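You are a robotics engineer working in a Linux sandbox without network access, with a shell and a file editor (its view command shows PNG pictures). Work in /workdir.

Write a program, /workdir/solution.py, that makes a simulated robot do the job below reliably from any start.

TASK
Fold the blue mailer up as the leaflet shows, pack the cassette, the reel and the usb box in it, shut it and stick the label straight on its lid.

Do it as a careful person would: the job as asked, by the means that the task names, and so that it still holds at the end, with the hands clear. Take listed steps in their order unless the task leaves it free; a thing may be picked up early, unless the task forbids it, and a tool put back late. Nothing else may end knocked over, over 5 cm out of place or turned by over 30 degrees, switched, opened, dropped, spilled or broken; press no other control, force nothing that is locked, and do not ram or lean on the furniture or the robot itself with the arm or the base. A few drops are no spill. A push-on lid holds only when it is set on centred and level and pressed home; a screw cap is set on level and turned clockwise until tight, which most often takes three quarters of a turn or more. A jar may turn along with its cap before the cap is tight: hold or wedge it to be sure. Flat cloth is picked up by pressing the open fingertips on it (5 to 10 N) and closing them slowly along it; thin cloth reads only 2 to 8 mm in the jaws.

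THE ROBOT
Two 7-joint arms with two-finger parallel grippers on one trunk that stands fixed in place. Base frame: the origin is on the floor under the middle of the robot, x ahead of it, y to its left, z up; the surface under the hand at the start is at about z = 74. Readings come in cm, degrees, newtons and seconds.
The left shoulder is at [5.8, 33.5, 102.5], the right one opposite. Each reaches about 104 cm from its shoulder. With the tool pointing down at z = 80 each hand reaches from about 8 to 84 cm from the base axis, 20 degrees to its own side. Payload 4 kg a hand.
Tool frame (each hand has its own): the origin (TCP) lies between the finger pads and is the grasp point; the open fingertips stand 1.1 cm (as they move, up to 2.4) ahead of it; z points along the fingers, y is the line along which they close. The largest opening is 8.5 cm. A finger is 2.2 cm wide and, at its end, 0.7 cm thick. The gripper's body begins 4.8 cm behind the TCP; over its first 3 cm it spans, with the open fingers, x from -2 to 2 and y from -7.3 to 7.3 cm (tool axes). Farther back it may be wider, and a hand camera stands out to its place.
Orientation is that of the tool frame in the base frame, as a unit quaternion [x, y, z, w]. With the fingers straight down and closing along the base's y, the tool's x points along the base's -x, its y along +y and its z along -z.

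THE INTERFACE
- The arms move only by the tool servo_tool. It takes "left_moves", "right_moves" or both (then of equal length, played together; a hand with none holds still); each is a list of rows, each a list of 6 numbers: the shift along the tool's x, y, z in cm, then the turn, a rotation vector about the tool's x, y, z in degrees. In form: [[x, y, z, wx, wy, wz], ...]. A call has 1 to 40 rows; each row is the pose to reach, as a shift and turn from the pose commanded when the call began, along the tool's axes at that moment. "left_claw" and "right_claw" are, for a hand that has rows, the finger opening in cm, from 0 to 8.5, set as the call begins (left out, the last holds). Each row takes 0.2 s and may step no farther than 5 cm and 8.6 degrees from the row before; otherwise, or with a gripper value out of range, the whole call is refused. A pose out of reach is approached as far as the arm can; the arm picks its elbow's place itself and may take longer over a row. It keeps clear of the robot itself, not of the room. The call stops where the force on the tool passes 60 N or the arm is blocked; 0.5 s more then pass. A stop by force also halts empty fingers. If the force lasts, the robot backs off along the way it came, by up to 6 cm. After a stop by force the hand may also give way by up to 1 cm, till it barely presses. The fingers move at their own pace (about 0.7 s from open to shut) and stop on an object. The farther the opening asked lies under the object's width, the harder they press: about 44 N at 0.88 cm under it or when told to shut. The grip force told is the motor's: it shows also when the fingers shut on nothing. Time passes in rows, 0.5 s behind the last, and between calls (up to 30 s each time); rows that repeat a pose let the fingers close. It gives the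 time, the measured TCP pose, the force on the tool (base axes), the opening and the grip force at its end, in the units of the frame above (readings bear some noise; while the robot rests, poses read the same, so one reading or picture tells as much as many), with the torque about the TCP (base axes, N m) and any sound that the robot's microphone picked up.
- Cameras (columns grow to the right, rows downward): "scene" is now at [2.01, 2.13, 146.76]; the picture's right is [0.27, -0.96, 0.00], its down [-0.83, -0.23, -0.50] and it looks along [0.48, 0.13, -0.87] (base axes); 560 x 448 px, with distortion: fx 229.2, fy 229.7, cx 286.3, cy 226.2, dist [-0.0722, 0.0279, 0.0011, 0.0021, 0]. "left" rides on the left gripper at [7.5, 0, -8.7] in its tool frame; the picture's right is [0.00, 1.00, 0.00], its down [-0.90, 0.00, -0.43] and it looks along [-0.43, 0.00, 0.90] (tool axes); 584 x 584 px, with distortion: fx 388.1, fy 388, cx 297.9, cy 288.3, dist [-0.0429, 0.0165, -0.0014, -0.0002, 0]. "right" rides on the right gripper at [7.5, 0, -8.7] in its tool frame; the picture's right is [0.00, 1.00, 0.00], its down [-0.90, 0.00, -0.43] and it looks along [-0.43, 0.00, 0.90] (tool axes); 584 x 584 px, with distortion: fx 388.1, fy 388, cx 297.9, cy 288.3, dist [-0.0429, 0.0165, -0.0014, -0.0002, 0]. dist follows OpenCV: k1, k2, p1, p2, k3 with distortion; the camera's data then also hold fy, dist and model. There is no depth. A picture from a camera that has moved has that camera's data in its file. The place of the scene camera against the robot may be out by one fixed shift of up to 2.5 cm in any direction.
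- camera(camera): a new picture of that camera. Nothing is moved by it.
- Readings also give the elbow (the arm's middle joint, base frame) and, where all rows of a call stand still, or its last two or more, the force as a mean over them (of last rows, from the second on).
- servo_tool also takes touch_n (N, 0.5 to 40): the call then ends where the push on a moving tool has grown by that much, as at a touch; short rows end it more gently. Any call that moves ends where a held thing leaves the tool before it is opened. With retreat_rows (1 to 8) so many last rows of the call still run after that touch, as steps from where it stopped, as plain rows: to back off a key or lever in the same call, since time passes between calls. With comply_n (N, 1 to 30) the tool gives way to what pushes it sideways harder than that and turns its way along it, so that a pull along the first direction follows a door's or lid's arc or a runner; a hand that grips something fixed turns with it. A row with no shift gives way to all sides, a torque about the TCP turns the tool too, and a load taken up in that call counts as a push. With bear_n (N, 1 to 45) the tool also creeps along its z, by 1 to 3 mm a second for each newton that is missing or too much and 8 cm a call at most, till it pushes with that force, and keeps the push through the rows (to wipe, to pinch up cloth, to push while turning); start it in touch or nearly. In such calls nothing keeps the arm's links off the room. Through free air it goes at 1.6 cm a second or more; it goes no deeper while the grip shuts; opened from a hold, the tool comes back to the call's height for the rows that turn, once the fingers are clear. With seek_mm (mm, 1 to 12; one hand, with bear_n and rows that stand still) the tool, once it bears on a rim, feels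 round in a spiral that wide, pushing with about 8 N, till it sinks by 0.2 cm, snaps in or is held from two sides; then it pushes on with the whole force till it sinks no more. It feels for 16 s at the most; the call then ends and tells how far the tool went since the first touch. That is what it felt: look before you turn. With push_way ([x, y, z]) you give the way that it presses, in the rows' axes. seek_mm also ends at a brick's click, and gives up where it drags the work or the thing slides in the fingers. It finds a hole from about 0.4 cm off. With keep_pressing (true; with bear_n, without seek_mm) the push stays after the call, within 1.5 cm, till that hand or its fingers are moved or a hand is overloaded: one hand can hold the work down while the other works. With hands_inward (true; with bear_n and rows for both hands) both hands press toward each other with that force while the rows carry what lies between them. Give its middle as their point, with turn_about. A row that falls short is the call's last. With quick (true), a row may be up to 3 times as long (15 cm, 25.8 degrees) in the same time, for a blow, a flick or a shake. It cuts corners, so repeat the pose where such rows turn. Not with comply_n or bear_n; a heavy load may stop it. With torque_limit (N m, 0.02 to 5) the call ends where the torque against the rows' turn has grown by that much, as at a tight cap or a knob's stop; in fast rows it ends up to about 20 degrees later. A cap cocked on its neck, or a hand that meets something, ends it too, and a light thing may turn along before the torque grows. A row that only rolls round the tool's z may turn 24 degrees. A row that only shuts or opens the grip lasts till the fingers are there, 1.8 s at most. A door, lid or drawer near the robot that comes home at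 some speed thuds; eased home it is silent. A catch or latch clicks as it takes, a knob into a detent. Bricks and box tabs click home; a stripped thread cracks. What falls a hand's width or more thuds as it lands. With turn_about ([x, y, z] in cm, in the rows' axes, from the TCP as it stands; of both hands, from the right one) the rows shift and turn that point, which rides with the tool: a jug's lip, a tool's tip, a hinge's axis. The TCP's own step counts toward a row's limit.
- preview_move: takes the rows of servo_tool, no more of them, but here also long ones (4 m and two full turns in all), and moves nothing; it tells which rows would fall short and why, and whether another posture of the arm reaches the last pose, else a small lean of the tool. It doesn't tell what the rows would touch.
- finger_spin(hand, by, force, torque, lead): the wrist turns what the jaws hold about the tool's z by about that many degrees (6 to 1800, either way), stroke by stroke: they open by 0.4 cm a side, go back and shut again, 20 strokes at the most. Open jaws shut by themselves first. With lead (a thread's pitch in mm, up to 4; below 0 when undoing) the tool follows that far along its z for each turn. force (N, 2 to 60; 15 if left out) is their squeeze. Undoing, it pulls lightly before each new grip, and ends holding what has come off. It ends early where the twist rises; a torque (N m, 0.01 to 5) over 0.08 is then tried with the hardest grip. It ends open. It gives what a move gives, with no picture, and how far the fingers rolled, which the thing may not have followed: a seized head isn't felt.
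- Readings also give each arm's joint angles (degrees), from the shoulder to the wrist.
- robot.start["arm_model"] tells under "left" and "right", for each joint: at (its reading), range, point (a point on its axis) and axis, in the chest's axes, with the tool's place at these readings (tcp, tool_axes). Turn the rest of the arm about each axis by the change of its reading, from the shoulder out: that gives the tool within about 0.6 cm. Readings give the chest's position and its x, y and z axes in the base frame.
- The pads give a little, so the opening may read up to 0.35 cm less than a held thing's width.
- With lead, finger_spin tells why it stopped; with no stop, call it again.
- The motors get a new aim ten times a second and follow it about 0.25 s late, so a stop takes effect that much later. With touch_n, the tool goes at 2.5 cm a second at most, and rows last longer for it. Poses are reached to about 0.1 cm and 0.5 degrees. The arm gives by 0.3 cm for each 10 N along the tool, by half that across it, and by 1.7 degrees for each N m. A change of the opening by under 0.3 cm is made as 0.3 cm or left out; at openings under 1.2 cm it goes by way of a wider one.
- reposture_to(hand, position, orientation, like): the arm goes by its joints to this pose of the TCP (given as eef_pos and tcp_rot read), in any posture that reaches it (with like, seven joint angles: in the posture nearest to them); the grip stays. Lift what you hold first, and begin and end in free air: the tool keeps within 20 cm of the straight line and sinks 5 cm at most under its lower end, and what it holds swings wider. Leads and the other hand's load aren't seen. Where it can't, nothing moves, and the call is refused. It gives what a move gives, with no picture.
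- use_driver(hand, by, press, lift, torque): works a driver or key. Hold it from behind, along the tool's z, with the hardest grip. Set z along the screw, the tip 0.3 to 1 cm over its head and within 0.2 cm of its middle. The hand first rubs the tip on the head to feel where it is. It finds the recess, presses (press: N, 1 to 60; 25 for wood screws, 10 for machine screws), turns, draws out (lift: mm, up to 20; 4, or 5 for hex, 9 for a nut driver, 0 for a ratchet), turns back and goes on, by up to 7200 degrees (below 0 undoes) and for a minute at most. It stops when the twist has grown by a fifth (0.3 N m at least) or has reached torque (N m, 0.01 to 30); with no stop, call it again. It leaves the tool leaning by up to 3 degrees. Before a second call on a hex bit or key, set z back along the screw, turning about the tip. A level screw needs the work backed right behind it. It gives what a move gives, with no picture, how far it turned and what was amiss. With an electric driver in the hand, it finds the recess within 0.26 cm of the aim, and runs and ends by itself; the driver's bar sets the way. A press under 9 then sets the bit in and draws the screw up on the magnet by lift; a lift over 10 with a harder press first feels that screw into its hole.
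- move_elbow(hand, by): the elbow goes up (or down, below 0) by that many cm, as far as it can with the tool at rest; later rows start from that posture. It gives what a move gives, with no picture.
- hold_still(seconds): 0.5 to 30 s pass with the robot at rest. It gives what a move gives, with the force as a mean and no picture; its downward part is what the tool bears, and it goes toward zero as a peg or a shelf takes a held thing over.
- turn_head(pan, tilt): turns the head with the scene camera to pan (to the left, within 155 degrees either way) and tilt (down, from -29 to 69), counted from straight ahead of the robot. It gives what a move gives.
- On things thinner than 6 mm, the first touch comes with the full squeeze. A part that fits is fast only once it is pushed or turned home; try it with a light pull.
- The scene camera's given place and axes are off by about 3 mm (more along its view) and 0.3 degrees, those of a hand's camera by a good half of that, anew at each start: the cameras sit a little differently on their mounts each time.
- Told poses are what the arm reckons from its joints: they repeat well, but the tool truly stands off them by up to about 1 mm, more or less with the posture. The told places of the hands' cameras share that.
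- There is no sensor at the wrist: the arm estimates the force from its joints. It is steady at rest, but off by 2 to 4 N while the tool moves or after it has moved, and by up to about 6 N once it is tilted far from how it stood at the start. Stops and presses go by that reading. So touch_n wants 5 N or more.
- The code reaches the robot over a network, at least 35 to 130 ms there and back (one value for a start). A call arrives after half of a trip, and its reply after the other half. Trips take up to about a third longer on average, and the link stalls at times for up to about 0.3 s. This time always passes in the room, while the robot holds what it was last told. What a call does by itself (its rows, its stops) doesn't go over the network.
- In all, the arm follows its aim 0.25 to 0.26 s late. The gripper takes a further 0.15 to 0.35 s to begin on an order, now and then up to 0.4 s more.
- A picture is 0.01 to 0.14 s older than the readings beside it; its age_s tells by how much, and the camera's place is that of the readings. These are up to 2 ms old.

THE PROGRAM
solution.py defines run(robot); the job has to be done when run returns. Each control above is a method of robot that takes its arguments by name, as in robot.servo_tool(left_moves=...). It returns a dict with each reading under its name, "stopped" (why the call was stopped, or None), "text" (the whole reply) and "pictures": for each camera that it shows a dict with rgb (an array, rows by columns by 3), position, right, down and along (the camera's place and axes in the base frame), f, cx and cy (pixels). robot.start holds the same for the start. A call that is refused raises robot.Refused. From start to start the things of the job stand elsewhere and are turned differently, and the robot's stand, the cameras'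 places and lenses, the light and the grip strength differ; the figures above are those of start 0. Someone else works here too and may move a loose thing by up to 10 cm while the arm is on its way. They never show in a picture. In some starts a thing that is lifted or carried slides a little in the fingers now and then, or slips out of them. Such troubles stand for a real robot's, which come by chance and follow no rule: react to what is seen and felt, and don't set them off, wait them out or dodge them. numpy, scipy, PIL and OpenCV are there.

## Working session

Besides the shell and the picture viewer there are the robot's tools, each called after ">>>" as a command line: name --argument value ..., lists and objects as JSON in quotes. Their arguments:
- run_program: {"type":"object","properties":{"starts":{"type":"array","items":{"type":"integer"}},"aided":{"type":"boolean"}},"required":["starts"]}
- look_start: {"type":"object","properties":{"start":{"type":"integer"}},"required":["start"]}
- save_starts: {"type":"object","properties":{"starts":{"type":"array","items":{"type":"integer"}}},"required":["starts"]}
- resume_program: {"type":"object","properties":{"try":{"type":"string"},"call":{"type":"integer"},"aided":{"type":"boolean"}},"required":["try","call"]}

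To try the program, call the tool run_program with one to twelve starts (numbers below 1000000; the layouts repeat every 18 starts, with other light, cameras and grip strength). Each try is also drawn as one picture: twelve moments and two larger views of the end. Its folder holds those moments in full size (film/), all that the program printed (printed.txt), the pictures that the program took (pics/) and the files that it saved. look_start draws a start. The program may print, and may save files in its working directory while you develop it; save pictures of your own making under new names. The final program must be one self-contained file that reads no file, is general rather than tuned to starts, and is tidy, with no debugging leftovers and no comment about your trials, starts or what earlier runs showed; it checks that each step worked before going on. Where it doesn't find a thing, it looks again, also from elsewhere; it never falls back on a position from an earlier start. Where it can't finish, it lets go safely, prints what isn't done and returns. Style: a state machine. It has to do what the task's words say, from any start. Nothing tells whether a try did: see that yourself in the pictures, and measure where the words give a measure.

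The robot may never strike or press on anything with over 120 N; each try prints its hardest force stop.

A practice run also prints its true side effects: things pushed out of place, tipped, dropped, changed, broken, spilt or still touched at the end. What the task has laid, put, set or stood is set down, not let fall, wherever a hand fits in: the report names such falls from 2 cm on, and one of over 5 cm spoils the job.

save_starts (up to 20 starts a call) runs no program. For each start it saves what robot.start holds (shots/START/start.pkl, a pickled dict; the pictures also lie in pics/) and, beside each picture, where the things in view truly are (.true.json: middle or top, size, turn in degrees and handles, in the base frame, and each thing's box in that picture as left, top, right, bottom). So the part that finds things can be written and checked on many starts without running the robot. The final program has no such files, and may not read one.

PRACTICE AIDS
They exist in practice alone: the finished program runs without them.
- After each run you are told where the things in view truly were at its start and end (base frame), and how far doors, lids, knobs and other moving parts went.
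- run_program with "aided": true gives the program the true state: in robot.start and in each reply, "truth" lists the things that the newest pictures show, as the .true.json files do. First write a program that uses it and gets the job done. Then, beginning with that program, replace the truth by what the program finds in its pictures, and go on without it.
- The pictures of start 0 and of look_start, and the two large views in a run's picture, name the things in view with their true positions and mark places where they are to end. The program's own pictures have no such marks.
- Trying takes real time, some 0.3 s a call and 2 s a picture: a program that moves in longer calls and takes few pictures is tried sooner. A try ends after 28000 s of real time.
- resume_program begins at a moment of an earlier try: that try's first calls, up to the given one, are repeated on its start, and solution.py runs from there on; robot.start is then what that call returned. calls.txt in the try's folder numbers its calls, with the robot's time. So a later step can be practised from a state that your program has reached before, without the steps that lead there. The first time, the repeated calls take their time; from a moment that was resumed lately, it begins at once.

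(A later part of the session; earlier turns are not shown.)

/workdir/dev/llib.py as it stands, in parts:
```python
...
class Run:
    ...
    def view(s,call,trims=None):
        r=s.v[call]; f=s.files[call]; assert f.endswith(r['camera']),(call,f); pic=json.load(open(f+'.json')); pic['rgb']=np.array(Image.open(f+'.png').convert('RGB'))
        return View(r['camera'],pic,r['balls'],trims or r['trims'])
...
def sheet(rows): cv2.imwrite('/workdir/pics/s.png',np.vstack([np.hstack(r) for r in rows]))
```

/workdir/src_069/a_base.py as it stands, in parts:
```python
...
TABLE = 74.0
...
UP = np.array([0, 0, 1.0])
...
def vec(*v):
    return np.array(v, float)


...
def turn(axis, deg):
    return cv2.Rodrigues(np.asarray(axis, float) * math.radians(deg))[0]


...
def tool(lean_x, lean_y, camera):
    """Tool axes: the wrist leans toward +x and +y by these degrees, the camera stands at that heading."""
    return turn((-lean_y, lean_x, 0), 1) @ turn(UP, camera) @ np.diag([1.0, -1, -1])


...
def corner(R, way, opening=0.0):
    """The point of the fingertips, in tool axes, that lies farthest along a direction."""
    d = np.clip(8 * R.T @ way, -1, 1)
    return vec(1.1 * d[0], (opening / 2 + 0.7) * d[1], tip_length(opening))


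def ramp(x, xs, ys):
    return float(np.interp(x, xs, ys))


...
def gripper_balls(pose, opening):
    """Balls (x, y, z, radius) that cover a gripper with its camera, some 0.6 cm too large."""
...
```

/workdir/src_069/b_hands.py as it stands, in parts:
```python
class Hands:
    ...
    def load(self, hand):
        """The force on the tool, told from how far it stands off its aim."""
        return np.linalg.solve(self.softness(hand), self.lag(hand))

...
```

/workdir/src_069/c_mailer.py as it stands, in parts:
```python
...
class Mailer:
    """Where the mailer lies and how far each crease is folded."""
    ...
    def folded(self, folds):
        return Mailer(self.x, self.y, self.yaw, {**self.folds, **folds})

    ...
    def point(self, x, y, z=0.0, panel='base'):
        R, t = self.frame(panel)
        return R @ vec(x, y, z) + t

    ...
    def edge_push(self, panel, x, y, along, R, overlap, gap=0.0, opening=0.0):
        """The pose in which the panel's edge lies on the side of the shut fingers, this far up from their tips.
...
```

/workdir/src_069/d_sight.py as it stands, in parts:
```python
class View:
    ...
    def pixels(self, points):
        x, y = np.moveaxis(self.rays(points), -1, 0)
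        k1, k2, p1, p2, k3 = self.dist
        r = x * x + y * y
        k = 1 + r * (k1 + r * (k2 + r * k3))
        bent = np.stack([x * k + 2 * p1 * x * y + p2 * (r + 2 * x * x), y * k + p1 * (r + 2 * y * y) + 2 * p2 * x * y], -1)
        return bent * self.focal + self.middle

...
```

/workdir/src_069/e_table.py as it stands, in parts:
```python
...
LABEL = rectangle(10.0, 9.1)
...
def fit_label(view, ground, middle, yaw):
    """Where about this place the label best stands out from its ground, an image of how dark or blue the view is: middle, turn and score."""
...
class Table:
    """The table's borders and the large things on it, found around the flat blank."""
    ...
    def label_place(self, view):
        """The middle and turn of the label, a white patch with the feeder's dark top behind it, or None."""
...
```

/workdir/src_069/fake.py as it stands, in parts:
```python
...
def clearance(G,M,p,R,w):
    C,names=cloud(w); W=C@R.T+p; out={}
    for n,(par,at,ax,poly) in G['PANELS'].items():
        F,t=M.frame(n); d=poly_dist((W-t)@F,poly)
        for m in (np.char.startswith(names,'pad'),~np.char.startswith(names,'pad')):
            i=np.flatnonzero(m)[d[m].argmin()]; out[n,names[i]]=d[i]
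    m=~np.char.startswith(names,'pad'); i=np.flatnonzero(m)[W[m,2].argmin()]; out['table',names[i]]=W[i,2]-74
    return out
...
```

```bash
cd /workdir; cat dev/llib.py dev/lab2.py | head -80; python3 - <<'P'
import pickle,glob
for r in sorted(glob.glob('runs/069_*')):
    D=pickle.load(open(r+'/dev.pkl','rb'))
    for l in D['looks']:
        if l['kind']=='view' and l['by']=='fetch_label' and l['camera']=='left':
            T=l['T']; print(r,l['call'],{k:{a:b for a,b in v.items() if a in('centre','size','yaw')} for k,v in T.items() if 'label' in k})
P
ls runs/069_start73/pics | tail -32 | head -12; grep -h "fetch_label:171[56]" runs/06[0-9]_*/log.txt | cut -c1-150 | tail -30
```

```text
import pickle, glob, time, sys, os, json
from PIL import Image
for f in ('a_base','b_hands','c_mailer','d_sight','e_table','f_plan'):
    exec(compile(open(f'/workdir/src/{f}.py').read(), f, 'exec'))
def short(n): return ''.join(w[0] for w in n.split()).upper() if ' ' in n else n
class Run:
    def __init__(s,name):
        s.dir=f'/workdir/runs/{name}'; s.name=name; s.d=pickle.load(open(s.dir+'/dev.pkl','rb')); s.v={r['call']:r for r in s.d['looks'] if r['kind']=='view'}
        s.files=dict(zip(sorted(s.v),[f[:-4] for f in sorted(glob.glob(s.dir+'/pics/*.png'),key=lambda f:int(os.path.basename(f).split('_')[0])) if not os.path.basename(f).startswith('000')]))
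        s.looks={r['calls'][0]:r for r in s.d['looks'] if r['kind']=='look'}
    def view(s,call,trims=None):
        r=s.v[call]; f=s.files[call]; assert f.endswith(r['camera']),(call,f); pic=json.load(open(f+'.json')); pic['rgb']=np.array(Image.open(f+'.png').convert('RGB'))
        return View(r['camera'],pic,r['balls'],trims or r['trims'])
    def views(s,n): t=s.v[n]['trims']; return [s.view(c,t) for c in s.looks[n]['calls']]
def draw(view,M,zoom=1,reach=0.35,crop=0):
    im=cv2.resize(view.rgb[...,::-1].astype(np.uint8),None,fx=zoom,fy=zoom,interpolation=cv2.INTER_CUBIC); c=Contour(M,view); f,w=c.measure(reach)
    for uv,r,ww,ff in zip(c.uv,c.rim,w,f):
        col=((0,255,0) if r else (0,255,255)) if ww>0.1 and abs(ff)<0.25 else ((0,0,255) if r else (255,0,255))
        cv2.circle(im,tuple(np.round(((uv+0.5)*zoom-0.5)*8).astype(int)),8,col,-1,cv2.LINE_AA,3)
    if crop:
        m=view.pixels(M.point(0,2,4))*zoom; im=cv2.getRectSubPix(im,crop,tuple(map(float,m)))
    return im
def sheet(rows): cv2.imwrite('/workdir/pics/s.png',np.vstack([np.hstack(r) for r in rows]))
exec(open('/workdir/dev/llib.py').read())
import zlib
out=[]
for d in sorted(glob.glob('/workdir/runs/04[5-8]*')+glob.glob('/workdir/runs/0[6-9]*')):
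    try: r=Run(os.path.basename(d))
    except Exception: continue
    S=r.d['states']
    if len(S)<2 or S[0]['state'][0]!='survey' or not S[1]['mailer']: continue
    c=min(r.v); v=r.view(c,S[1]['trims']); T=r.v[c]['T']; t=Table(v,Mailer(*S[1]['mailer'])); t.label=t.label_place(v); L=T.get('label') or r.d['T'].get('label')
    e='None' if not t.label else '?' if not L else f"{np.linalg.norm(t.label[0][:2]-L['centre'][:2]):.1f}/{wrap(t.label[1]-L['yaw']):.0f}"
    n=int(r.name.split('start')[1]); out.append((n%18,f"{n}:L{n%18}({t.near:.0f},{t.right:.0f},{t.far:.0f},{GRID[t.large][:,1].min():.0f}) {e}"))
print(*[o[1] for o in sorted(out)],sep=' | ')
runs/069_start100 384 {'label': {'centre': [43.4, 19.9, 81.5], 'size': [10.0, 9.1, 0.0], 'yaw': -90.0}, 'label feeder': {'centre': [47.2, 19.9, 77.7], 'size': [12.0, 11.8, 7.5], 'yaw': -90.0}}
runs/069_start103 386 {'label': {'centre': [49.7, 35.0, 81.5], 'size': [10.0, 9.1, 0.0], 'yaw': -89.0}, 'label feeder': {'centre': [53.5, 35.1, 77.7], 'size': [12.0, 11.8, 7.5], 'yaw': -89.0}}
runs/069_start106 387 {'label': {'centre': [35.7, 29.3, 81.5], 'size': [10.0, 9.1, 0.0], 'yaw': -102.0}, 'label feeder': {'centre': [39.4, 28.6, 77.7], 'size': [12.0, 11.8, 7.5], 'yaw': -102.0}}
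runs/069_start72 449 {'label': {'centre': [41.5, 45.1, 81.5], 'size': [10.0, 9.1, 0.0], 'yaw': -111.0}, 'label feeder': {'centre': [45.0, 43.8, 77.7], 'size': [12.0, 11.8, 7.5], 'yaw': -111.0}}
runs/069_start73 431 {'label': {'centre': [37.2, 26.6, 81.5], 'size': [10.0, 9.1, 0.0], 'yaw': -89.0}, 'label feeder': {'centre': [40.9, 26.7, 77.7], 'size': [12.0, 11.8, 7.5], 'yaw': -89.0}}
runs/069_start76 419 {'label': {'centre': [39.3, 27.7, 81.5], 'size': [10.0, 9.1, 0.0], 'yaw': -85.0}, 'label feeder': {'centre': [43.1, 28.0, 77.7], 'size': [12.0, 11.8, 7.5], 'yaw': -85.0}}
runs/069_start84 367 {'label': {'centre': [35.5, 45.7, 81.5], 'size': [10.0, 9.1, 0.0], 'yaw': -66.0}, 'label feeder': {'centre': [38.9, 47.3, 77.7], 'size': [12.0, 11.8, 7.5], 'yaw': -66.0}}
runs/069_start89 400 {'label': {'centre': [40.5, 36.3, 81.5], 'size': [10.0, 9.1, 0.0], 'yaw': -97.0}, 'label feeder': {'centre': [44.2, 35.9, 77.7], 'size': [12.0, 11.8, 7.5], 'yaw': -97.0}}
runs/069_start92 417 {'label': {'centre': [34.9, 37.6, 81.5], 'size': [10.0, 9.1, 0.0], 'yaw': -86.0}, 'label feeder': {'centre': [38.7, 37.9, 77.7], 'size': [12.0, 11.8, 7.5], 'yaw': -86.0}}
runs/069_start97 368 {'label': {'centre': [53.3, 37.5, 81.5], 'size': [10.0, 9.1, 0.0], 'yaw': -90.0}, 'label feeder': {'centre': [57.1, 37.5, 77.7], 'size': [12.0, 11.8, 7.5], 'yaw': -90.0}}
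516_scene.json
516_scene.png
517_left.json
517_left.png
518_right.json
518_right.png
522_left.json
522_left.png
538_scene.json
538_scene.png
539_left.json
539_left.png
  386 878s fetch_label:1715 r[40.0,13.8,82.2]F[-3,1,1]w2.60g0 |  SP@55.5,67.0,80.0,-90.0t0  
  387 879s fetch_label:1716 r[39.9,13.8,82.5]F[-4,1,1]w0.04g16 |  label@43.4,19.9,81.9,-90.0t2  
  388 833s fetch_label:1715 r[46.0,29.1,82.4]F[0,-0,-1]w2.59g0 |   
  389 835s fetch_label:1716 r[45.9,29.1,82.7]F[-2,-1,-1]w0.03g24 |  label@49.7,35.1,82.0,-89.0t6  
  389 843s fetch_label:1715 r[31.2,24.1,82.1]F[-0,1,-3]w2.60g0 |   
  390 845s fetch_label:1716 r[31.2,24.1,82.4]F[-1,2,-4]w0.04g22 |  label@35.7,29.3,81.9,-102.0t2  
  451 936s fetch_label:1715 r[36.2,40.6,82.2]F[4,3,1]w2.59g0 |   
  452 938s fetch_label:1716 r[36.2,40.6,82.5]F[4,3,-1]w0.03g14 |  label@41.5,45.1,81.9,-111.0t3  
  433 957s fetch_label:1715 r[34.0,20.7,82.2]F[-1,3,-2]w2.59g0 |   
  434 958s fetch_label:1716 r[34.0,20.8,82.1]F[2,6,-13]w0.43g42 |  label@37.2,26.9,81.7,-89.0t2 LF@41.0,26.8,78.0,-89.0t2  
  421 917s fetch_label:1715 r[36.4,21.6,82.3]F[-3,3,2]w2.61g0 |   
  422 919s fetch_label:1716 r[36.4,21.6,82.7]F[-3,3,3]w0.04g24 |  label@39.4,27.8,82.0,-85.0t5  
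  369 826s fetch_label:1715 r[34.4,38.8,82.4]F[-1,2,0]w2.60g0 |   
  370 828s fetch_label:1716 r[34.3,38.7,82.7]F[-2,0,0]w0.04g15 |  label@35.5,45.8,82.0,-66.0t8  
  402 859s fetch_label:1715 r[36.4,30.9,82.3]F[1,1,-2]w2.60g0 |   
  403 860s fetch_label:1716 r[36.4,30.8,82.6]F[0,0,-1]w0.05g17 |  label@40.5,36.3,82.0,-97.0t4  
  419 878s fetch_label:1715 r[31.9,31.6,82.3]F[-0,-1,-3]w2.60g0 |   
  420 880s fetch_label:1716 r[32.0,31.6,82.2]F[1,1,-14]w0.47g33 |  label@35.0,37.9,81.9,-87.0t2 LF@38.7,38.0,78.0,-87.0t2  
  370 813s fetch_label:1715 r[50.0,31.6,82.4]F[4,-1,4]w2.61g0 |   
  371 815s fetch_label:1716 r[50.0,31.6,82.1]F[6,0,-9]w0.48g34 |  label@53.5,37.8,81.8,-91.0t2 LF@57.1,37.7,78.0,-91.0t2  
```

```bash
cd /workdir; cat > dev/lab3.py <<'P'
exec(open('/workdir/dev/llib.py').read())
ims=[]
for d in sorted(glob.glob('/workdir/runs/069*')):
    r=Run(os.path.basename(d))
    ls=[l for l in r.d['looks'] if l['kind']=='view' and l['by']=='fetch_label']
    if len(ls)<2: continue
    S=[s for s in r.d['states'] if s['state'][0]=='fetch_label'][0]
    import zlib
    t=Table.__new__(Table); t.__dict__.update(pickle.loads(zlib.decompress(S['table'])))
    sc=r.view(ls[0]['call']); v=r.view(ls[1]['call']); L=ls[1]['T']['label']
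    f=t.label_place(sc); m,yaw,score=fit_label(v,v.dark,*f)
    print(r.name,'err',np.round((m-L['centre'])@turn(UP,L['yaw']),2),round(yaw-L['yaw'],1),round(score,2),'scene err',np.round((f[0]-L['centre'])@turn(UP,L['yaw']),2))
    im=v.rgb[...,::-1].astype(np.uint8).copy()
    for mm,a,c in ((m,yaw,(0,0,255)),(vec(*L['centre']),L['yaw'],(0,255,0))):
        cv2.polylines(im,[np.round(v.pixels(mm+np.c_[LABEL,np.zeros(4)]@turn(UP,a).T)*8).astype(np.int32)],True,c,1,cv2.LINE_AA,3)
    ims.append(cv2.getRectSubPix(im,(330,300),tuple(map(float,v.pixels(m)))))
while len(ims)%4: ims.append(ims[0]*0)
sheet([ims[k:k+4] for k in range(0,len(ims),4)])
P
python3 dev/lab3.py
```

```text
069_start100 err [0.1 0.1 0. ] 0.8 0.8 scene err [0.18 0.02 0.  ]
069_start103 err [-0.12 -0.04  0.  ] 0.0 0.83 scene err [ 0.2  -0.12  0.  ]
069_start106 err [-0.1  0.1  0. ] 0.2 0.76 scene err [-0.   0.2  0. ]
069_start72 err [0.02 0.01 0.  ] 0.5 0.85 scene err [ 0.32 -0.    0.  ]
069_start73 err [-0.02  0.02  0.  ] 0.0 0.79 scene err [ 0.2  -0.08  0.  ]
069_start76 err [-0.13  0.13  0.  ] 0.5 0.74 scene err [0.13 0.13 0.  ]
069_start84 err [0.02 0.04 0.  ] 0.2 0.8 scene err [0.3  0.19 0.  ]
069_start89 err [0.05 0.05 0.  ] 0.2 0.87 scene err [0.4  0.15 0.  ]
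069_start92 err [-0.1   0.05  0.  ] -0.2 0.93 scene err [0.12 0.03 0.  ]
069_start97 err [0.04 0.18 0.  ] 0.0 0.94 scene err [0.2  0.22 0.  ]
```

View /workdir/pics/s.png

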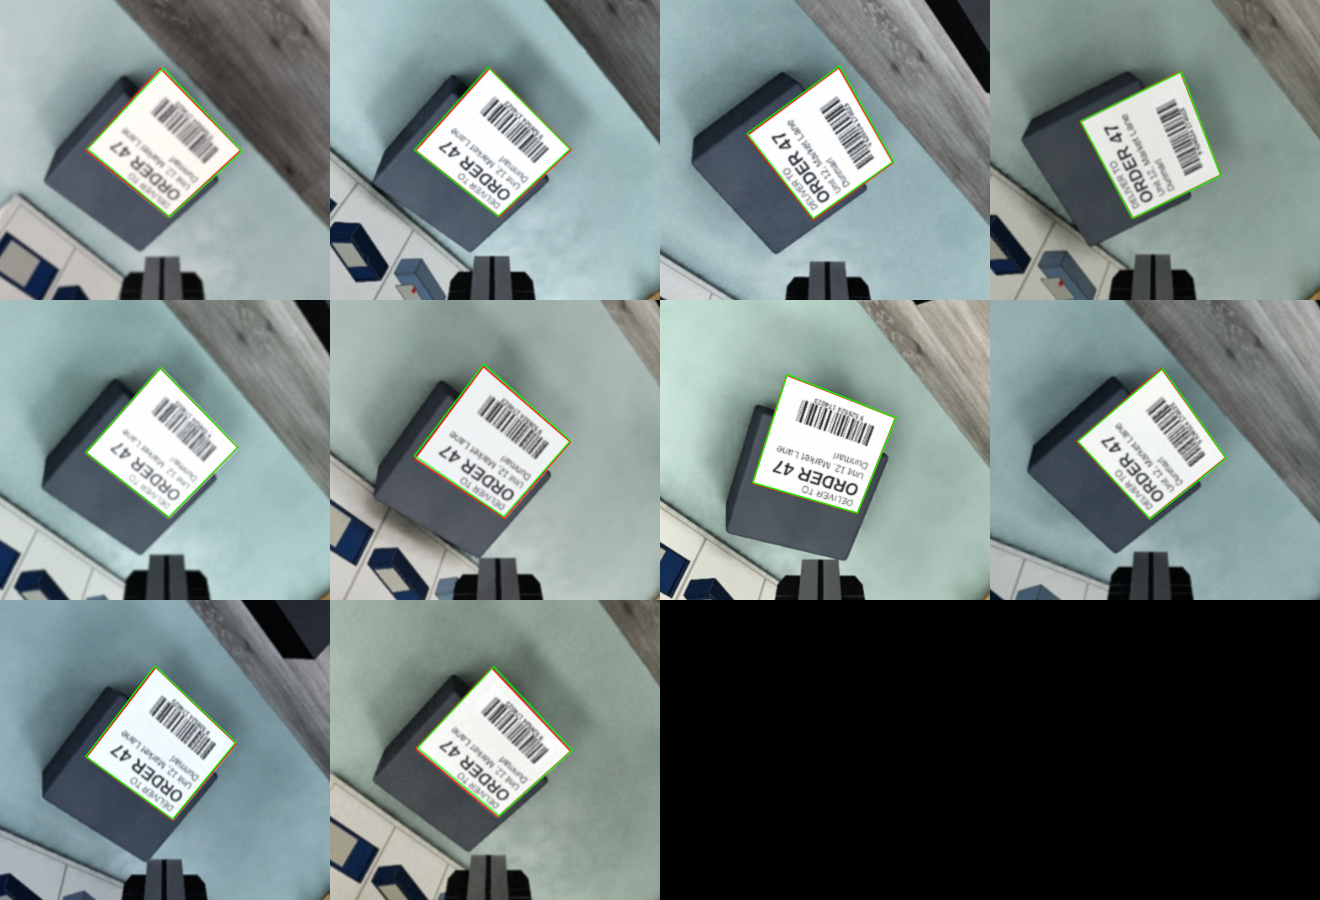

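```bash
cd /workdir/runs; awk '/STATE 10 /{f=1} f{print; n++} n>44{exit}' 069_start98/log.txt | cut -c1-220
```

```text
STATE 10 open_up call 111 t 196
STATE 11 back_wall call 111 t 196
  115 203s back_wall:1363 r[68.5,-17.4,80.4]F[-1,0,1]w0.00g36 |   
  116 205s back_wall:1364 r[68.5,-17.3,77.4]F[-2,0,1]w0.00g35 |   
  117 209s hold:1121<back_wall:1369 l[40.0,1.1,76.7]F[-1,5,15]w0.00g34 |  BM@44.0,-2.6,74.1,-92.0t0  
  118 216s back_wall:1370 l[40.2,1.2,76.6]F[2,4,15]w0.00g34 r[45.4,-6.1,78.1]F[1,1,0]w0.00g36 | back=10 BM@44.5,-2.2,74.1,-87.0t0  
  119 220s back_wall:1371 l[40.2,1.2,76.6]F[2,5,15]w0.00g34 |   
  120 221s back_wall:1372 l[40.2,1.2,76.6]F[2,5,14]w0.00g34 r[43.7,-6.1,77.2]F[0,0,1]w0.00g35 |   
  121 230s back_wall:1373 l[40.2,1.2,76.6]F[2,5,14]w0.00g34 |   
  122 237s back_wall:1375 l[40.2,1.2,76.6]F[2,5,15]w0.00g33 r[43.4,-24.9,93.7]F[-1,-0,-1]w0.00g35 |   
  123 239s let_go:1130<back_wall:1376 l[38.5,5.2,88.7]F[1,1,-1]w0.00g31 |  BM@44.5,-2.2,74.9,-87.0t7  
  124 243s look:1013<back_wall:1377 l[41.7,12.4,99.2]F[-1,1,0]w0.00g31 r[41.7,-17.9,99.2]F[-1,-0,-2]w0.00g36 |   
LOOK 125 44.4,-2.3,273.0 base=8 front=22 back=11 lid=-1 LBE=1 cpu2.9  || off 0.13,0.08,0.1 
STATE 12 back_wall call 124 t 243
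  128 250s back_wall:1363 r[70.0,-15.2,79.8]F[-1,0,1]w0.00g35 | lid=-2  
  129 252s back_wall:1364 r[70.0,-15.2,76.7]F[-0,-0,2]w0.00g35 |   
  130 256s hold:1121<back_wall:1369 l[40.1,1.2,76.7]F[0,5,16]w0.00g34 |  BM@44.4,-2.2,74.1,-87.0t0  
  131 264s back_wall:1370 l[40.2,1.3,76.7]F[3,6,16]w0.00g34 r[46.0,-5.6,78.1]F[-0,0,0]w0.00g36 | back=14 BM@44.8,-1.8,74.1,-82.0t0  
  132 268s back_wall:1371 l[40.2,1.3,76.7]F[3,6,16]w0.00g33 |   
  133 269s back_wall:1372 l[40.2,1.3,76.7]F[3,6,16]w0.00g34 r[44.3,-5.8,77.3]F[0,2,0]w0.00g35 |   
  134 278s back_wall:1373 l[40.2,1.3,76.7]F[3,6,16]w0.00g34 |   
  135 285s back_wall:1375 l[40.2,1.3,76.7]F[3,6,16]w0.00g34 r[45.5,-24.5,93.7]F[-1,1,-1]w0.00g35 |   
  136 286s let_go:1130<back_wall:1376 l[38.2,5.2,88.6]F[1,0,-1]w0.00g31 |   
  137 290s look:1013<back_wall:1377 l[42.1,12.8,99.3]F[-1,1,-0]w0.00g30 r[42.0,-17.5,99.2]F[0,0,-0]w0.00g36 |   
LOOK 138 44.7,-1.9,277.5 base=2 front=24 back=15 lid=-1 RBE=-1 cpu2.7  || off 0.09,0.03,0.3 
STATE 13 back_wall call 137 t 290
  141 297s back_wall:1363 r[71.2,-12.4,84.1]F[-20,-5,46]w0.00g35 | lid=0  
  142 298s back_wall:1364 r[71.1,-12.2,83.9]F[-15,-1,5]w0.21g0 |  stopped in row 1 (right hand): the force on the tool passed its limit at 67 N (the readings are from after the stop); the commanded pose is now the measur
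FAILED the right hand was stopped: stopped in row 1 (right hand): the force on the tool passed its limit at 67 N (the readings are from after the stop); the commanded pose is now the measured one
STATE 14 recover call 142 t 298
  143 301s back_off:1203<recover:1794 r[70.6,-11.8,83.8]F[-7,0,1]w1.64g0 |   
  144 302s back_off:1206<recover:1794 r[69.4,-16.9,88.9]F[-1,0,-0]w1.69g0 |   
  145 303s back_off:1209<recover:1794 l[42.1,12.8,100.0]F[-0,2,-0]w0.00g32 |   
  146 304s back_off:1211<recover:1794 l[42.1,12.8,99.9]F[-0,2,-1]w0.00g31 |   
  147 306s back_off:1209<recover:1794 r[69.5,-17.1,99.9]F[-1,-0,0]w1.69g0 |   
  148 307s back_off:1211<recover:1794 r[69.5,-17.1,99.9]F[-1,-0,0]w1.69g0 |   
  149 307s back_off:1209<recover:1794 l[42.1,12.8,99.9]F[-0,1,-1]w0.00g31 |   
  150 308s back_off:1211<recover:1794 l[42.1,12.8,99.9]F[-0,1,-1]w0.00g31 |   
  151 309s back_off:1209<recover:1794 r[69.5,-17.1,99.9]F[-1,-0,0]w1.69g0 |   
  152 310s back_off:1211<recover:1794 r[69.5,-17.1,99.9]F[-1,-0,0]w1.69g0 |   
  153 311s go_home:1001<recover:1795 l[42.1,12.8,99.9]F[-0,1,-0]w0.00g32 r[69.5,-17.1,99.9]F[-1,-0,0]w0.00g35 |   
  154 313s go_home:1003<recover:1795 l[46.0,35.0,104.0]F[-0,0,-0]w0.00g32 |   
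  155 316s go_home:1003<recover:1795 r[46.7,-35.6,103.9]F[1,0,-0]w0.00g35 |   
  156 318s look:1013<recover:1797 l[41.9,13.2,99.1]F[0,1,0]w0.00g31 r[42.0,-17.0,99.1]F[-1,0,0]w0.00g35 |   
LOOK 157 44.7,-1.9,277.5 base=2 front=24 back=15 cpu2.8  || off 0.12,0.04,0.3 front-3
```

```bash
cd /workdir/runs; awk '/STATE 2 /{f=1} /STATE 9 /{exit} f{print}' 069_start105/log.txt | cut -c1-200 | grep -v "go_home\|peer"; echo ....;  awk '/STATE 39 /{f=1} /STATE 44 /{exit} f{print}' 069_start105/log.txt | cut -c1-200 | grep -v "go_home\|peer"
```

```text
STATE 2 arrange call 27 t 56
  28 59s take:1093<park:1287 r[52.1,-29.6,88.3]F[-0,0,2]w7.05g0 |   
  30 60s take:1098<park:1287 r[52.4,-30.2,79.3]F[0,0,2]w7.05g0 |   
  31 62s take:1099<park:1287 r[52.4,-30.3,76.3]F[1,1,1]w7.05g0 |   
  32 65s take:1100<park:1287 r[52.4,-30.3,76.4]F[1,0,1]w5.20g17 |   
  33 70s park:1290<arrange:1253 r[39.1,-42.6,77.3]F[2,0,-1]w5.20g18 |  cassette@38.8,-42.6,75.8,-180.0t0  
  34 71s set_down:1109<park:1291 r[39.1,-42.5,76.4]F[2,0,0]w5.20g18 |  cassette@38.9,-42.5,74.8,-180.0t0  
  35 73s set_down:1115<park:1291 r[39.1,-42.5,76.4]F[2,-0,0]w6.01g0 |   
  36 74s park:1292<arrange:1253 r[40.0,-42.5,88.4]F[0,0,-0]w6.01g0 |   
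STATE 3 arrange call 40 t 84
  42 91s slide:1307<arrange:1255 l[50.2,8.8,76.4]F[-0,0,6]w0.00g24 r[27.9,-18.4,76.4]F[-1,-0,6]w0.00g22 |   
  43 95s slide:1309<arrange:1255 l[53.5,2.3,76.4]F[-2,3,3]w0.00g25 r[40.6,-28.3,76.4]F[-1,0,4]w0.00g21 |  BM@46.4,-13.0,74.2,-86.0t0  
  44 97s slide:1310<arrange:1255 l[53.5,2.3,94.4]F[0,1,1]w0.00g25 r[40.5,-28.3,94.4]F[0,0,0]w0.00g21 |   
  45 101s look:1013<slide:1313 l[48.8,2.3,99.1]F[0,-1,0]w0.00g25 r[48.9,-28.0,99.1]F[0,1,1]w0.00g22 |   
LOOK 46 46.5,-13.1,273.6  cpu0.4  || off -0.01,0.12,0.2 
STATE 4 arrange call 45 t 101
  49 105s take:1093<park:1287 r[68.9,-37.4,88.5]F[1,-1,0]w6.08g0 |   
  51 107s take:1098<park:1287 r[68.9,-38.0,79.6]F[0,1,0]w6.08g0 |  UB@71.5,-41.0,74.8,-85.0t0  
  52 109s take:1099<park:1287 r[68.9,-38.1,76.6]F[-0,1,0]w6.08g0 |  UB@73.8,-43.4,74.8,-86.0t0  
  53 112s take:1100<park:1287 r[68.9,-38.1,76.6]F[-0,1,0]w3.68g0 |   
FAILED the fingers did not get the usb box
STATE 5 recover call 53 t 112
  54 113s back_off:1206<recover:1794 r[68.8,-37.7,83.6]F[-1,0,1]w3.68g0 |   
  55 114s back_off:1209<recover:1794 l[48.8,2.3,100.0]F[1,0,2]w0.00g25 |   
  56 118s back_off:1211<recover:1794 l[48.9,12.0,99.9]F[1,-2,2]w0.00g25 |   
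  57 120s back_off:1209<recover:1794 r[68.8,-37.6,100.0]F[0,-0,0]w3.68g0 |   
  58 121s back_off:1211<recover:1794 r[68.8,-37.6,100.0]F[0,-0,1]w3.68g0 |   
  59 122s back_off:1209<recover:1794 l[48.8,12.0,99.9]F[0,-2,2]w0.00g25 |   
  60 122s back_off:1211<recover:1794 l[48.8,12.0,99.9]F[0,-2,2]w0.00g25 |   
  61 123s back_off:1209<recover:1794 r[68.8,-37.7,100.0]F[0,-0,1]w3.68g0 |   
  62 124s back_off:1211<recover:1794 r[68.8,-37.7,100.0]F[0,-0,1]w3.68g0 |   
  66 133s look:1013<recover:1797 l[48.2,2.3,99.1]F[0,0,2]w0.00g25 r[48.3,-27.8,99.1]F[1,1,0]w0.00g25 |   
LOOK 67 46.5,-13.1,273.6  cpu0.5  || off 0.01,0.10,0.2 
STATE 6 arrange call 66 t 133
  80 150s find_items:1044<find_items:1893 r[69.5,-41.5,102.0]F[1,-1,0]w0.00g25 |   
ITEMS UB:73.5,-43.5,92(off 0.3,0.1,2) reel:57.5,-41.1,-1(off -0.0,0.1,0) cassette:38.8,-42.6,0(off 0.1,0.1,-0)
STATE 7 arrange call 80 t 150
STATE 8 open_up call 80 t 150
  81 157s open_up:1323 l[32.1,-11.5,81.4]F[-0,2,1]w0.00g25 r[55.4,-10.4,84.4]F[1,-1,-0]w0.00g25 |   
  82 159s hold:1121<open_up:1324 r[55.4,-10.5,76.5]F[3,0,22]w0.00g24 |   
  83 162s pry:1145<open_up:1327 l[32.2,-11.5,76.4]F[1,2,7]w0.00g25 r[55.3,-10.5,76.5]F[3,-0,22]w0.00g25 |   
  84 164s pry:1147<open_up:1327 l[33.1,-11.4,76.4]F[-13,0,6]w0.00g21 r[55.3,-10.5,76.5]F[4,-0,22]w0.00g25 |   
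  85 167s pry:1149<open_up:1327 l[37.9,-11.3,88.5]F[-7,1,6]w0.00g21 r[55.4,-10.5,76.5]F[5,0,21]w0.00g25 | LO=3 front=10 back=39 BM@47.9,-13.0,77.8,-86.0t39  
  86 168s open_up:1328 l[34.4,-11.3,88.4]F[1,2,-1]w0.00g25 r[55.4,-10.5,76.5]F[4,0,22]w0.00g25 | front=0 back=8 BM@46.5,-13.0,75.0,-86.0t8  
  87 172s open_up:1330 l[33.7,-10.5,76.8]F[2,0,1]w0.00g25 r[55.4,-10.5,76.5]F[4,-0,22]w0.00g25 | back=12 BM@46.6,-13.0,75.3,-86.0t12  
  88 174s let_go:1130<open_up:1331 r[47.9,-17.5,80.4]F[0,1,0]w0.00g25 | LO=1  
  89 176s hold:1121<open_up:1332 r[47.0,-17.5,76.5]F[4,3,17]w0.00g25 | front=25 BM@46.7,-13.0,74.1,-87.0t0  
  90 178s open_up:1333 l[35.3,-10.4,79.1]F[-2,2,-2]w0.00g20 r[47.0,-17.5,76.5]F[4,3,17]w0.00g25 | front=50  
  91 180s open_up:1334 l[31.0,-8.1,86.6]F[1,1,-0]w0.00g25 r[47.0,-17.5,76.5]F[4,3,17]w0.00g25 | front=23  
  92 181s let_go:1130<open_up:1335 r[47.0,-19.6,88.4]F[-0,2,-1]w0.00g26 |  BM@46.8,-13.0,75.3,-87.0t12  
  93 186s look:1013<open_up:1336 l[48.3,2.3,99.0]F[1,-1,1]w0.00g25 r[48.4,-27.8,99.1]F[0,-1,-0]w0.00g25 |   
LOOK 94 46.8,-13.1,272.8 base=13 front=23 back=13 cpu1.7  || off 0.05,0.12,0.0 
....
STATE 39 pack call 250 t 587
  265 610s find_items:1044<find_items:1893 r[69.5,-41.6,102.1]F[-0,1,0]w0.00g25 |   
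ITEMS UB:73.5,-43.5,95(off 0.3,0.1,-1) reel:57.5,-41.1,0(off -0.0,0.1,0) cassette:38.8,-42.6,0(off 0.1,0.1,-0)
STATE 40 pack call 265 t 610
  266 614s take:1093<pack:1572 r[71.8,-42.7,89.0]F[-0,1,-1]w6.04g0 |   
  268 616s take:1098<pack:1572 r[73.0,-43.4,80.1]F[-8,0,4]w6.01g0 |   
  269 617s take:1099<pack:1572 r[73.0,-43.5,79.2]F[-1,-0,2]w6.04g0 |  stopped in row 2 (right hand): the force on the tool changed by as much as was asked; the commanded pose now lies on the row's lin
FAILED the right hand was stopped: stopped in row 2 (right hand): the force on the tool changed by as much as was asked; the commanded pose now lies on the row's line, as far along as the tool got
STATE 41 recover call 269 t 617
  270 619s back_off:1206<recover:1794 r[72.0,-43.0,86.1]F[-0,1,2]w6.04g0 |   
  271 620s back_off:1209<recover:1794 l[46.0,35.0,104.0]F[1,1,-1]w0.00g24 |   
  272 620s back_off:1211<recover:1794 l[46.0,35.0,104.0]F[1,1,-1]w0.00g24 |   
  273 622s back_off:1209<recover:1794 r[72.1,-43.1,100.0]F[-0,-0,1]w6.04g0 |   
  274 623s back_off:1211<recover:1794 r[72.1,-43.1,100.0]F[-0,-0,1]w6.04g0 |   
  275 624s back_off:1209<recover:1794 l[46.0,35.0,104.0]F[1,1,-1]w0.00g24 |   
  276 624s back_off:1211<recover:1794 l[46.0,35.0,104.0]F[1,1,-0]w0.00g24 |   
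  277 625s back_off:1209<recover:1794 r[72.1,-43.1,100.0]F[-0,-0,1]w6.04g0 |   
  278 626s back_off:1211<recover:1794 r[72.1,-43.1,100.0]F[-0,-0,1]w6.04g0 |   
  282 634s look:1013<recover:1797 l[43.5,-4.6,99.1]F[2,-0,1]w0.00g24 r[43.8,-34.6,99.3]F[-1,-0,0]w0.00g25 |   
LOOK 283 46.7,-19.7,-89.7 lid=-13 cpu0.6  || off -0.01,0.08,-0.0 
STATE 42 pack call 282 t 634
  296 651s find_items:1044<find_items:1893 r[69.1,-41.0,102.0]F[1,-0,0]w0.00g25 |   
ITEMS UB:73.6,-43.5,96(off 0.2,0.1,-2) reel:57.5,-41.1,1(off -0.0,0.1,0) cassette:38.8,-42.6,0(off 0.1,0.1,-0)
STATE 43 pack call 296 t 651
  297 655s take:1093<pack:1572 r[71.6,-41.0,88.6]F[0,0,1]w6.04g0 |   
  299 656s take:1098<pack:1572 r[72.9,-43.1,79.7]F[-7,0,3]w6.01g0 |   
  300 657s take:1099<pack:1572 r[73.0,-43.1,79.1]F[-3,-1,2]w6.01g0 |  stopped in row 2 (right hand): the force on the tool changed by as much as was asked; the commanded pose now lies on the row's lin
FAILED the right hand was stopped: stopped in row 2 (right hand): the force on the tool changed by as much as was asked; the commanded pose now lies on the row's line, as far along as the tool got
```

```bash
cd /workdir/runs; awk '/STATE 9 /{f=1} /STATE 11 /{exit} f{print}' 069_start98/log.txt | cut -c1-200; for s in 92 76 72 97; do echo == $s; grep -B2 -A6 -m1 "STATE [0-9]* back_wall" 069_start$s/log.txt | cut -c1-170; done; ls 069_start98 069_start98/film
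```

```text
STATE 9 open_up call 97 t 162
  99 168s open_up:1323 l[29.7,0.1,81.4]F[0,1,0]w0.00g31 r[53.0,-0.9,84.5]F[0,2,-0]w0.00g35 |   
  100 170s hold:1121<open_up:1324 r[52.9,-0.9,76.5]F[4,-1,21]w0.00g35 |   
  101 173s pry:1145<open_up:1327 l[29.7,0.1,76.4]F[-1,3,7]w0.00g32 r[52.9,-0.9,76.5]F[4,-1,21]w0.00g35 |   
  102 175s pry:1147<open_up:1327 l[30.6,-0.1,76.4]F[-12,0,7]w0.00g34 r[52.9,-0.9,76.5]F[4,-1,21]w0.00g35 |   
  103 178s pry:1149<open_up:1327 l[35.4,-0.1,88.5]F[-9,1,6]w0.00g34 r[53.0,-0.9,76.5]F[5,-1,21]w0.00g36 | LO=3 back=39 front=10 BM@45.3,-2.7,77.7,-90.0t39  
  104 179s open_up:1328 l[31.8,0.0,88.4]F[1,1,0]w0.00g31 r[52.9,-0.9,76.4]F[5,-0,21]w0.00g35 | back=8 front=0 BM@44.0,-2.7,75.0,-91.0t8  
  105 182s open_up:1330 l[31.2,0.9,77.0]F[-2,1,-0]w0.00g31 r[53.0,-0.9,76.4]F[4,-1,21]w0.00g35 | back=12 BM@44.0,-2.7,75.3,-91.0t12  
  106 184s let_go:1130<open_up:1331 r[44.9,-7.3,80.4]F[-1,-0,-1]w0.00g35 | LO=1  
  107 186s hold:1121<open_up:1332 r[44.0,-7.3,76.4]F[2,2,18]w0.00g35 | front=25 BM@44.0,-2.6,74.1,-92.0t0  
  108 188s open_up:1333 l[32.8,0.9,79.1]F[-4,1,-1]w0.00g34 r[44.0,-7.3,76.4]F[2,1,18]w0.00g36 | front=49  
  109 189s open_up:1334 l[29.0,3.5,86.6]F[0,0,0]w0.00g31 r[44.0,-7.3,76.4]F[2,1,19]w0.00g36 | front=22  
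  110 191s let_go:1130<open_up:1335 r[43.9,-9.4,88.3]F[-2,1,0]w0.00g35 |  BM@44.2,-2.6,75.3,-92.0t12  
  111 196s look:1013<open_up:1336 l[45.7,12.3,99.1]F[-0,1,1]w0.00g31 r[45.7,-17.9,99.1]F[-1,0,0]w0.00g35 |   
LOOK 112 44.0,-2.7,268.4 base=14 front=21 back=14 cpu1.6  || off 0.16,0.07,0.2 
STATE 10 open_up call 111 t 196
== 92
LOOK 121 44.2,-3.8,-89.8 base=13 front=20 back=13 cpu1.7  || off 0.08,-0.05,-0.2 
STATE 11 open_up call 120 t 204
STATE 12 back_wall call 120 t 204
  124 210s back_wall:1363 r[69.3,-17.6,79.6]F[0,-2,-2]w0.00g27 |   
  125 212s back_wall:1364 r[69.3,-17.7,76.7]F[1,-2,-2]w0.00g26 |   
  126 216s hold:1121<back_wall:1369 l[40.1,-0.1,76.7]F[3,4,15]w0.00g22 |  BM@44.1,-3.9,74.1,-90.0t0  
  127 224s back_wall:1370 l[40.1,-0.0,76.7]F[3,3,14]w0.00g23 r[47.1,-7.5,79.3]F[12,-7,21]w0.00g23 | back=147 lid=-25 LBE=-26 RBE=-26 LO=0 BM@44.3,-3.6,74.1,-87.0t0  
  128 228s back_wall:1371 l[40.1,-0.0,76.7]F[2,4,14]w0.00g23 r[46.7,-7.5,78.5]F[9,-6,11]w0.00g26 | back=156 lid=-38 LBE=-60 RBE=-60  
  129 228s back_wall:1372 l[39.8,-0.0,76.7]F[-2,6,14]w0.00g24 r[45.5,-7.5,78.2]F[15,-6,16]w0.00g22 | back=161 lid=-45 LBE=-76 RBE=-76 BM@43.7,-3.7,74.1,-89.0t0  
== 76
LOOK 83 44.3,-11.3,269.5 base=13 front=22 back=13 cpu1.5  || off 0.03,-0.12,-0.2 
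STATE 8 open_up call 82 t 173
STATE 9 back_wall call 82 t 173
  86 179s back_wall:1363 r[69.0,-25.4,79.8]F[-1,2,1]w0.00g26 |   
  87 180s back_wall:1364 r[69.0,-25.3,76.8]F[-1,2,2]w0.00g26 |   
  88 188s hold:1121<back_wall:1369 l[40.2,-7.5,76.8]F[-2,5,18]w0.00g22 |  BM@44.1,-11.4,74.1,-91.0t0  
  89 195s back_wall:1370 l[40.3,-7.4,76.7]F[-1,6,18]w0.00g22 r[47.0,-15.1,79.3]F[12,-1,23]w0.00g22 | back=149 LBE=-30 lid=-26 RBE=-30 BM@44.5,-11.1,74.1,-87.0t0  
  90 199s back_wall:1371 l[40.3,-7.4,76.7]F[-2,6,18]w0.00g22 r[46.5,-15.1,78.6]F[8,-2,10]w0.00g26 | back=157 LBE=-65 lid=-39 RBE=-65  
  91 200s back_wall:1372 l[39.9,-7.5,76.8]F[-6,7,20]w0.00g21 r[45.3,-15.1,78.3]F[16,-0,16]w0.00g21 | back=161 LBE=-77 lid=-45 RBE=-77 BM@43.8,-11.3,74.1,-90.0t0  
== 72
LOOK 87 46.6,-1.4,272.3 base=12 front=20 back=12 cpu1.5  || off 0.01,0.14,-0.2 
STATE 8 open_up call 86 t 161
STATE 9 back_wall call 86 t 161
  90 167s back_wall:1363 r[71.9,-14.5,79.5]F[2,2,-0]w0.00g11 |   
  91 169s back_wall:1364 r[71.9,-14.5,76.6]F[2,2,3]w0.00g11 |   
  92 174s hold:1121<back_wall:1369 l[42.3,2.2,76.8]F[0,-1,18]w0.00g11 |  BM@46.5,-1.3,74.1,-88.0t0  
  93 180s back_wall:1370 l[42.4,2.3,76.7]F[-1,2,18]w0.00g11 r[49.4,-5.2,79.3]F[16,-3,20]w0.00g11 | LBE=-27 LO=0 RBE=-27 back=147 lid=-25 BM@46.6,-1.0,74.1,-86.0t0  
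  94 184s back_wall:1371 l[42.3,2.3,76.7]F[-1,2,18]w0.00g11 r[48.9,-5.2,78.6]F[12,-2,10]w0.00g11 | LBE=-61 RBE=-61 back=156 lid=-38  
  95 185s back_wall:1372 l[42.0,2.3,76.8]F[-5,1,19]w0.00g11 r[47.7,-5.2,78.3]F[16,-1,15]w0.00g11 | LBE=-76 RBE=-76 back=161 lid=-46 BM@46.0,-1.1,74.1,-88.0t0  
== 97
LOOK 81 52.3,-0.9,-88.5 base=13 front=23 back=13 cpu1.6  || off 0.00,0.12,0.1 
STATE 8 open_up call 80 t 156
STATE 9 back_wall call 80 t 156
  84 162s back_wall:1363 r[77.6,-13.9,80.2]F[2,1,4]w0.00g27 |   
  85 164s back_wall:1364 r[77.5,-14.0,77.2]F[1,1,3]w0.00g27 |   
  86 169s hold:1121<back_wall:1369 l[48.1,2.8,76.7]F[-2,1,16]w0.00g24 |  BM@52.1,-0.8,74.1,-88.0t0  
  87 175s back_wall:1370 l[48.2,2.8,76.7]F[-2,3,17]w0.00g24 r[55.0,-4.4,79.6]F[13,-2,21]w0.00g24 | lid=-24 back=146 LBE=-24 RBE=-24 BM@52.4,-0.5,74.1,-85.0t0  
  88 179s back_wall:1371 l[48.2,2.8,76.7]F[-2,2,17]w0.00g24 r[54.7,-4.4,79.1]F[11,-2,14]w0.00g27 | lid=-32 back=152 LBE=-46 RBE=-46  
  89 180s back_wall:1372 l[47.8,2.8,76.7]F[-7,3,18]w0.00g24 r[53.3,-4.5,78.5]F[14,-3,15]w0.00g27 | lid=-44 back=160 LBE=-72 RBE=-72 BM@51.7,-0.6,74.1,-88.0t0  
069_start98:
calls.txt
dev.pkl
film
film.png
log.txt
pics
printed.txt
solution.py

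069_start98/film:
00_0s.png
01_33s.png
02_70s.png
03_90s.png
04_122s.png
05_162s.png
06_221s.png
07_306s.png
08_386s.png
09_426s.png
10_465s.png
11_489s.png
```

```bash
cd /workdir; cat > dev/clear3.py <<'P'
exec(open('/workdir/dev/llib.py').read())
for far,M in (74,Mailer(44.2,-3,-88)),(74,Mailer(44.8,-2,-82)),(79.5,Mailer(47,-1,-88)):
  for lean,cam,Y in (40,130,25.5),(50,130,25.5),(54,130,25.5),(54,110,25.5),(54,90,25.5),(54,150,25.5),(58,130,25.5):
    sq=Mailer(0,0,-90); tilt=ramp(far-M.point(7.8,Y)[0],(2.5,4.5,10.5),(-27,-19,-8)); o=[]
    for a in 6,10,20,30:
        R=sq.tool(lean,ramp(a,(20,80),(tilt,16)),cam)
        p,R=M.folded({'back':a}).edge_push('tuck',7.8,Y,(0,1),R,2.4)
        B=gripper_balls((p,R),0)
        o.append(f"a{a}: tab {(B[:,2]-B[:,3])[np.r_[2:5,7:19]].min()+0.6-TABLE:.1f} tip {(p+R@corner(R,-UP))[2]-TABLE:.1f} fence {clearance((p,R),0,[(vec(far+5,0,TABLE),0,vec(5,200,11.5))]):.1f}")
    print(far,M.yaw,lean,cam,round(tilt),*o,sep=' | ')
P
python3 dev/clear3.py; diff <(grep -A22 "def back_wall" src_061/h_job.py) <(grep -A22 "def back_wall" src/h_job.py) | cut -c1-200
```

```text
74 | -88 | 40 | 130 | -21 | a6: tab 2.3 tip -0.0 fence 2.2 | a10: tab 2.3 tip -0.0 fence 1.9 | a20: tab 5.6 tip 3.3 fence 2.8 | a30: tab 8.8 tip 6.4 fence 3.9
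74 | -88 | 50 | 130 | -21 | a6: tab 1.7 tip -0.0 fence 1.7 | a10: tab 1.7 tip -0.0 fence 1.3 | a20: tab 5.1 tip 3.3 fence 2.6 | a30: tab 8.2 tip 6.4 fence 3.5
74 | -88 | 54 | 130 | -21 | a6: tab 1.5 tip -0.0 fence 1.4 | a10: tab 1.5 tip -0.0 fence 1.0 | a20: tab 4.8 tip 3.3 fence 2.5 | a30: tab 8.0 tip 6.4 fence 3.4
74 | -88 | 54 | 110 | -21 | a6: tab 0.9 tip -0.0 fence -0.6 | a10: tab 1.0 tip 0.1 fence -1.0 | a20: tab 4.4 tip 3.4 fence 2.2 | a30: tab 8.1 tip 7.0 fence 4.0
74 | -88 | 54 | 90 | -21 | a6: tab 0.3 tip -0.0 fence -2.1 | a10: tab 1.1 tip 0.7 fence -2.2 | a20: tab 4.8 tip 4.4 fence 0.6 | a30: tab 8.0 tip 7.5 fence 3.2
74 | -88 | 54 | 150 | -21 | a6: tab 1.7 tip -0.0 fence 1.0 | a10: tab 1.9 tip 0.1 fence 0.5 | a20: tab 5.3 tip 3.5 fence 1.4 | a30: tab 8.4 tip 6.5 fence 2.3
74 | -88 | 58 | 130 | -21 | a6: tab 1.2 tip -0.0 fence 1.1 | a10: tab 1.2 tip 0.0 fence 0.7 | a20: tab 4.6 tip 3.4 fence 2.4 | a30: tab 7.7 tip 6.5 fence 3.3
74 | -82 | 40 | 130 | -26 | a6: tab 2.2 tip -0.0 fence 1.8 | a10: tab 2.3 tip -0.0 fence 1.2 | a20: tab 5.6 tip 3.3 fence 2.0 | a30: tab 8.8 tip 6.4 fence 3.1
74 | -82 | 50 | 130 | -26 | a6: tab 1.7 tip -0.0 fence 1.7 | a10: tab 1.7 tip -0.0 fence 0.9 | a20: tab 5.0 tip 3.3 fence 1.8 | a30: tab 8.2 tip 6.4 fence 2.6
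74 | -82 | 54 | 130 | -26 | a6: tab 1.4 tip -0.0 fence 1.4 | a10: tab 1.5 tip 0.0 fence 0.8 | a20: tab 4.8 tip 3.4 fence 1.7 | a30: tab 8.0 tip 6.5 fence 2.5
74 | -82 | 54 | 110 | -26 | a6: tab 0.9 tip -0.0 fence -0.6 | a10: tab 1.0 tip 0.0 fence -1.1 | a20: tab 4.3 tip 3.4 fence 2.3 | a30: tab 8.2 tip 7.2 fence 2.9
74 | -82 | 54 | 90 | -26 | a6: tab 0.2 tip -0.0 fence -2.2 | a10: tab 1.1 tip 0.8 fence -2.2 | a20: tab 4.8 tip 4.5 fence 0.9 | a30: tab 8.0 tip 7.5 fence 3.0
74 | -82 | 54 | 150 | -26 | a6: tab 1.6 tip -0.0 fence 0.4 | a10: tab 2.0 tip 0.3 fence -0.2 | a20: tab 5.3 tip 3.6 fence 0.7 | a30: tab 8.4 tip 6.6 fence 1.5
74 | -82 | 58 | 130 | -26 | a6: tab 1.1 tip -0.0 fence 1.1 | a10: tab 1.2 tip 0.1 fence 0.5 | a20: tab 4.6 tip 3.4 fence 1.5 | a30: tab 7.7 tip 6.5 fence 2.4
79.5 | -88 | 40 | 130 | -15 | a6: tab 2.3 tip -0.0 fence 3.0 | a10: tab 2.3 tip -0.1 fence 2.8 | a20: tab 5.6 tip 3.3 fence 4.9 | a30: tab 8.8 tip 6.4 fence 6.0
79.5 | -88 | 50 | 130 | -15 | a6: tab 1.8 tip -0.0 fence 2.6 | a10: tab 1.8 tip -0.0 fence 2.3 | a20: tab 5.1 tip 3.3 fence 4.7 | a30: tab 8.2 tip 6.4 fence 5.7
79.5 | -88 | 54 | 130 | -15 | a6: tab 1.5 tip -0.0 fence 2.4 | a10: tab 1.5 tip -0.0 fence 2.1 | a20: tab 4.8 tip 3.3 fence 4.7 | a30: tab 8.0 tip 6.4 fence 5.7
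79.5 | -88 | 54 | 110 | -15 | a6: tab 1.0 tip -0.0 fence 0.7 | a10: tab 1.1 tip 0.1 fence 0.4 | a20: tab 4.5 tip 3.5 fence 2.9 | a30: tab 8.2 tip 7.2 fence 5.4
79.5 | -88 | 54 | 90 | -15 | a6: tab 0.4 tip -0.0 fence -1.0 | a10: tab 1.3 tip 0.8 fence -1.6 | a20: tab 4.8 tip 4.3 fence 0.2 | a30: tab 7.9 tip 7.4 fence 2.8
79.5 | -88 | 54 | 150 | -15 | a6: tab 1.8 tip -0.0 fence 3.0 | a10: tab 1.9 tip 0.0 fence 2.6 | a20: tab 5.2 tip 3.4 fence 3.5 | a30: tab 8.3 tip 6.5 fence 4.5
79.5 | -88 | 58 | 130 | -15 | a6: tab 1.2 tip -0.0 fence 2.3 | a10: tab 1.2 tip -0.0 fence 1.9 | a20: tab 4.6 tip 3.3 fence 4.4 | a30: tab 7.7 tip 6.5 fence 5.6
8c8
<         tilt = ramp(self.table.far - M.x, (30, 37), (-33, -5))
---
>         tilt = ramp(self.table.far - M.x, (30, 36), (-19, -8))
11,12c11,12
<             R = M.tool(ramp(a, (20, 70), (40, 50)), ramp(a, (20, 80), (tilt, 16)), 90)
<             return M.folded({'back': a, 'lid': 0, 'tuck': 0}).edge_push('tuck', 7.8, 24.5, (0, 1), R, 2.0)
---
>             R = M.tool(ramp(a, (20, 70), (40, 50)), ramp(a, (20, 80), (tilt, 16)), ramp(a, (30, 70), (130, 90)))
>             return M.folded({'back': a, 'lid': 0, 'tuck': 0}).edge_push('tuck', 7.8, 25.5, (0, 1), R, ramp(a - now, (0, 12), (2, 2.6)))
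20c20,21
<             b.go('right', M.tip_at(17, 12, 20, start[1]), (start[0] + M.way(5, 0, 8), start[1]), (start[0] + M.way(5, 0, 0), start[1]))
---
>             b.go('right', M.tip_at(17, 12, 20, start[1]), (start[0] + M.way(5, 0, 8), start[1]), (start[0] + M.way(5, 0, 3), start[1]))
>             b.go('right', (start[0] + M.way(5, 0, 0), start[1]), touch_n=18)
23d23
<             b.go('right', *self.behind_lid('right'))
```

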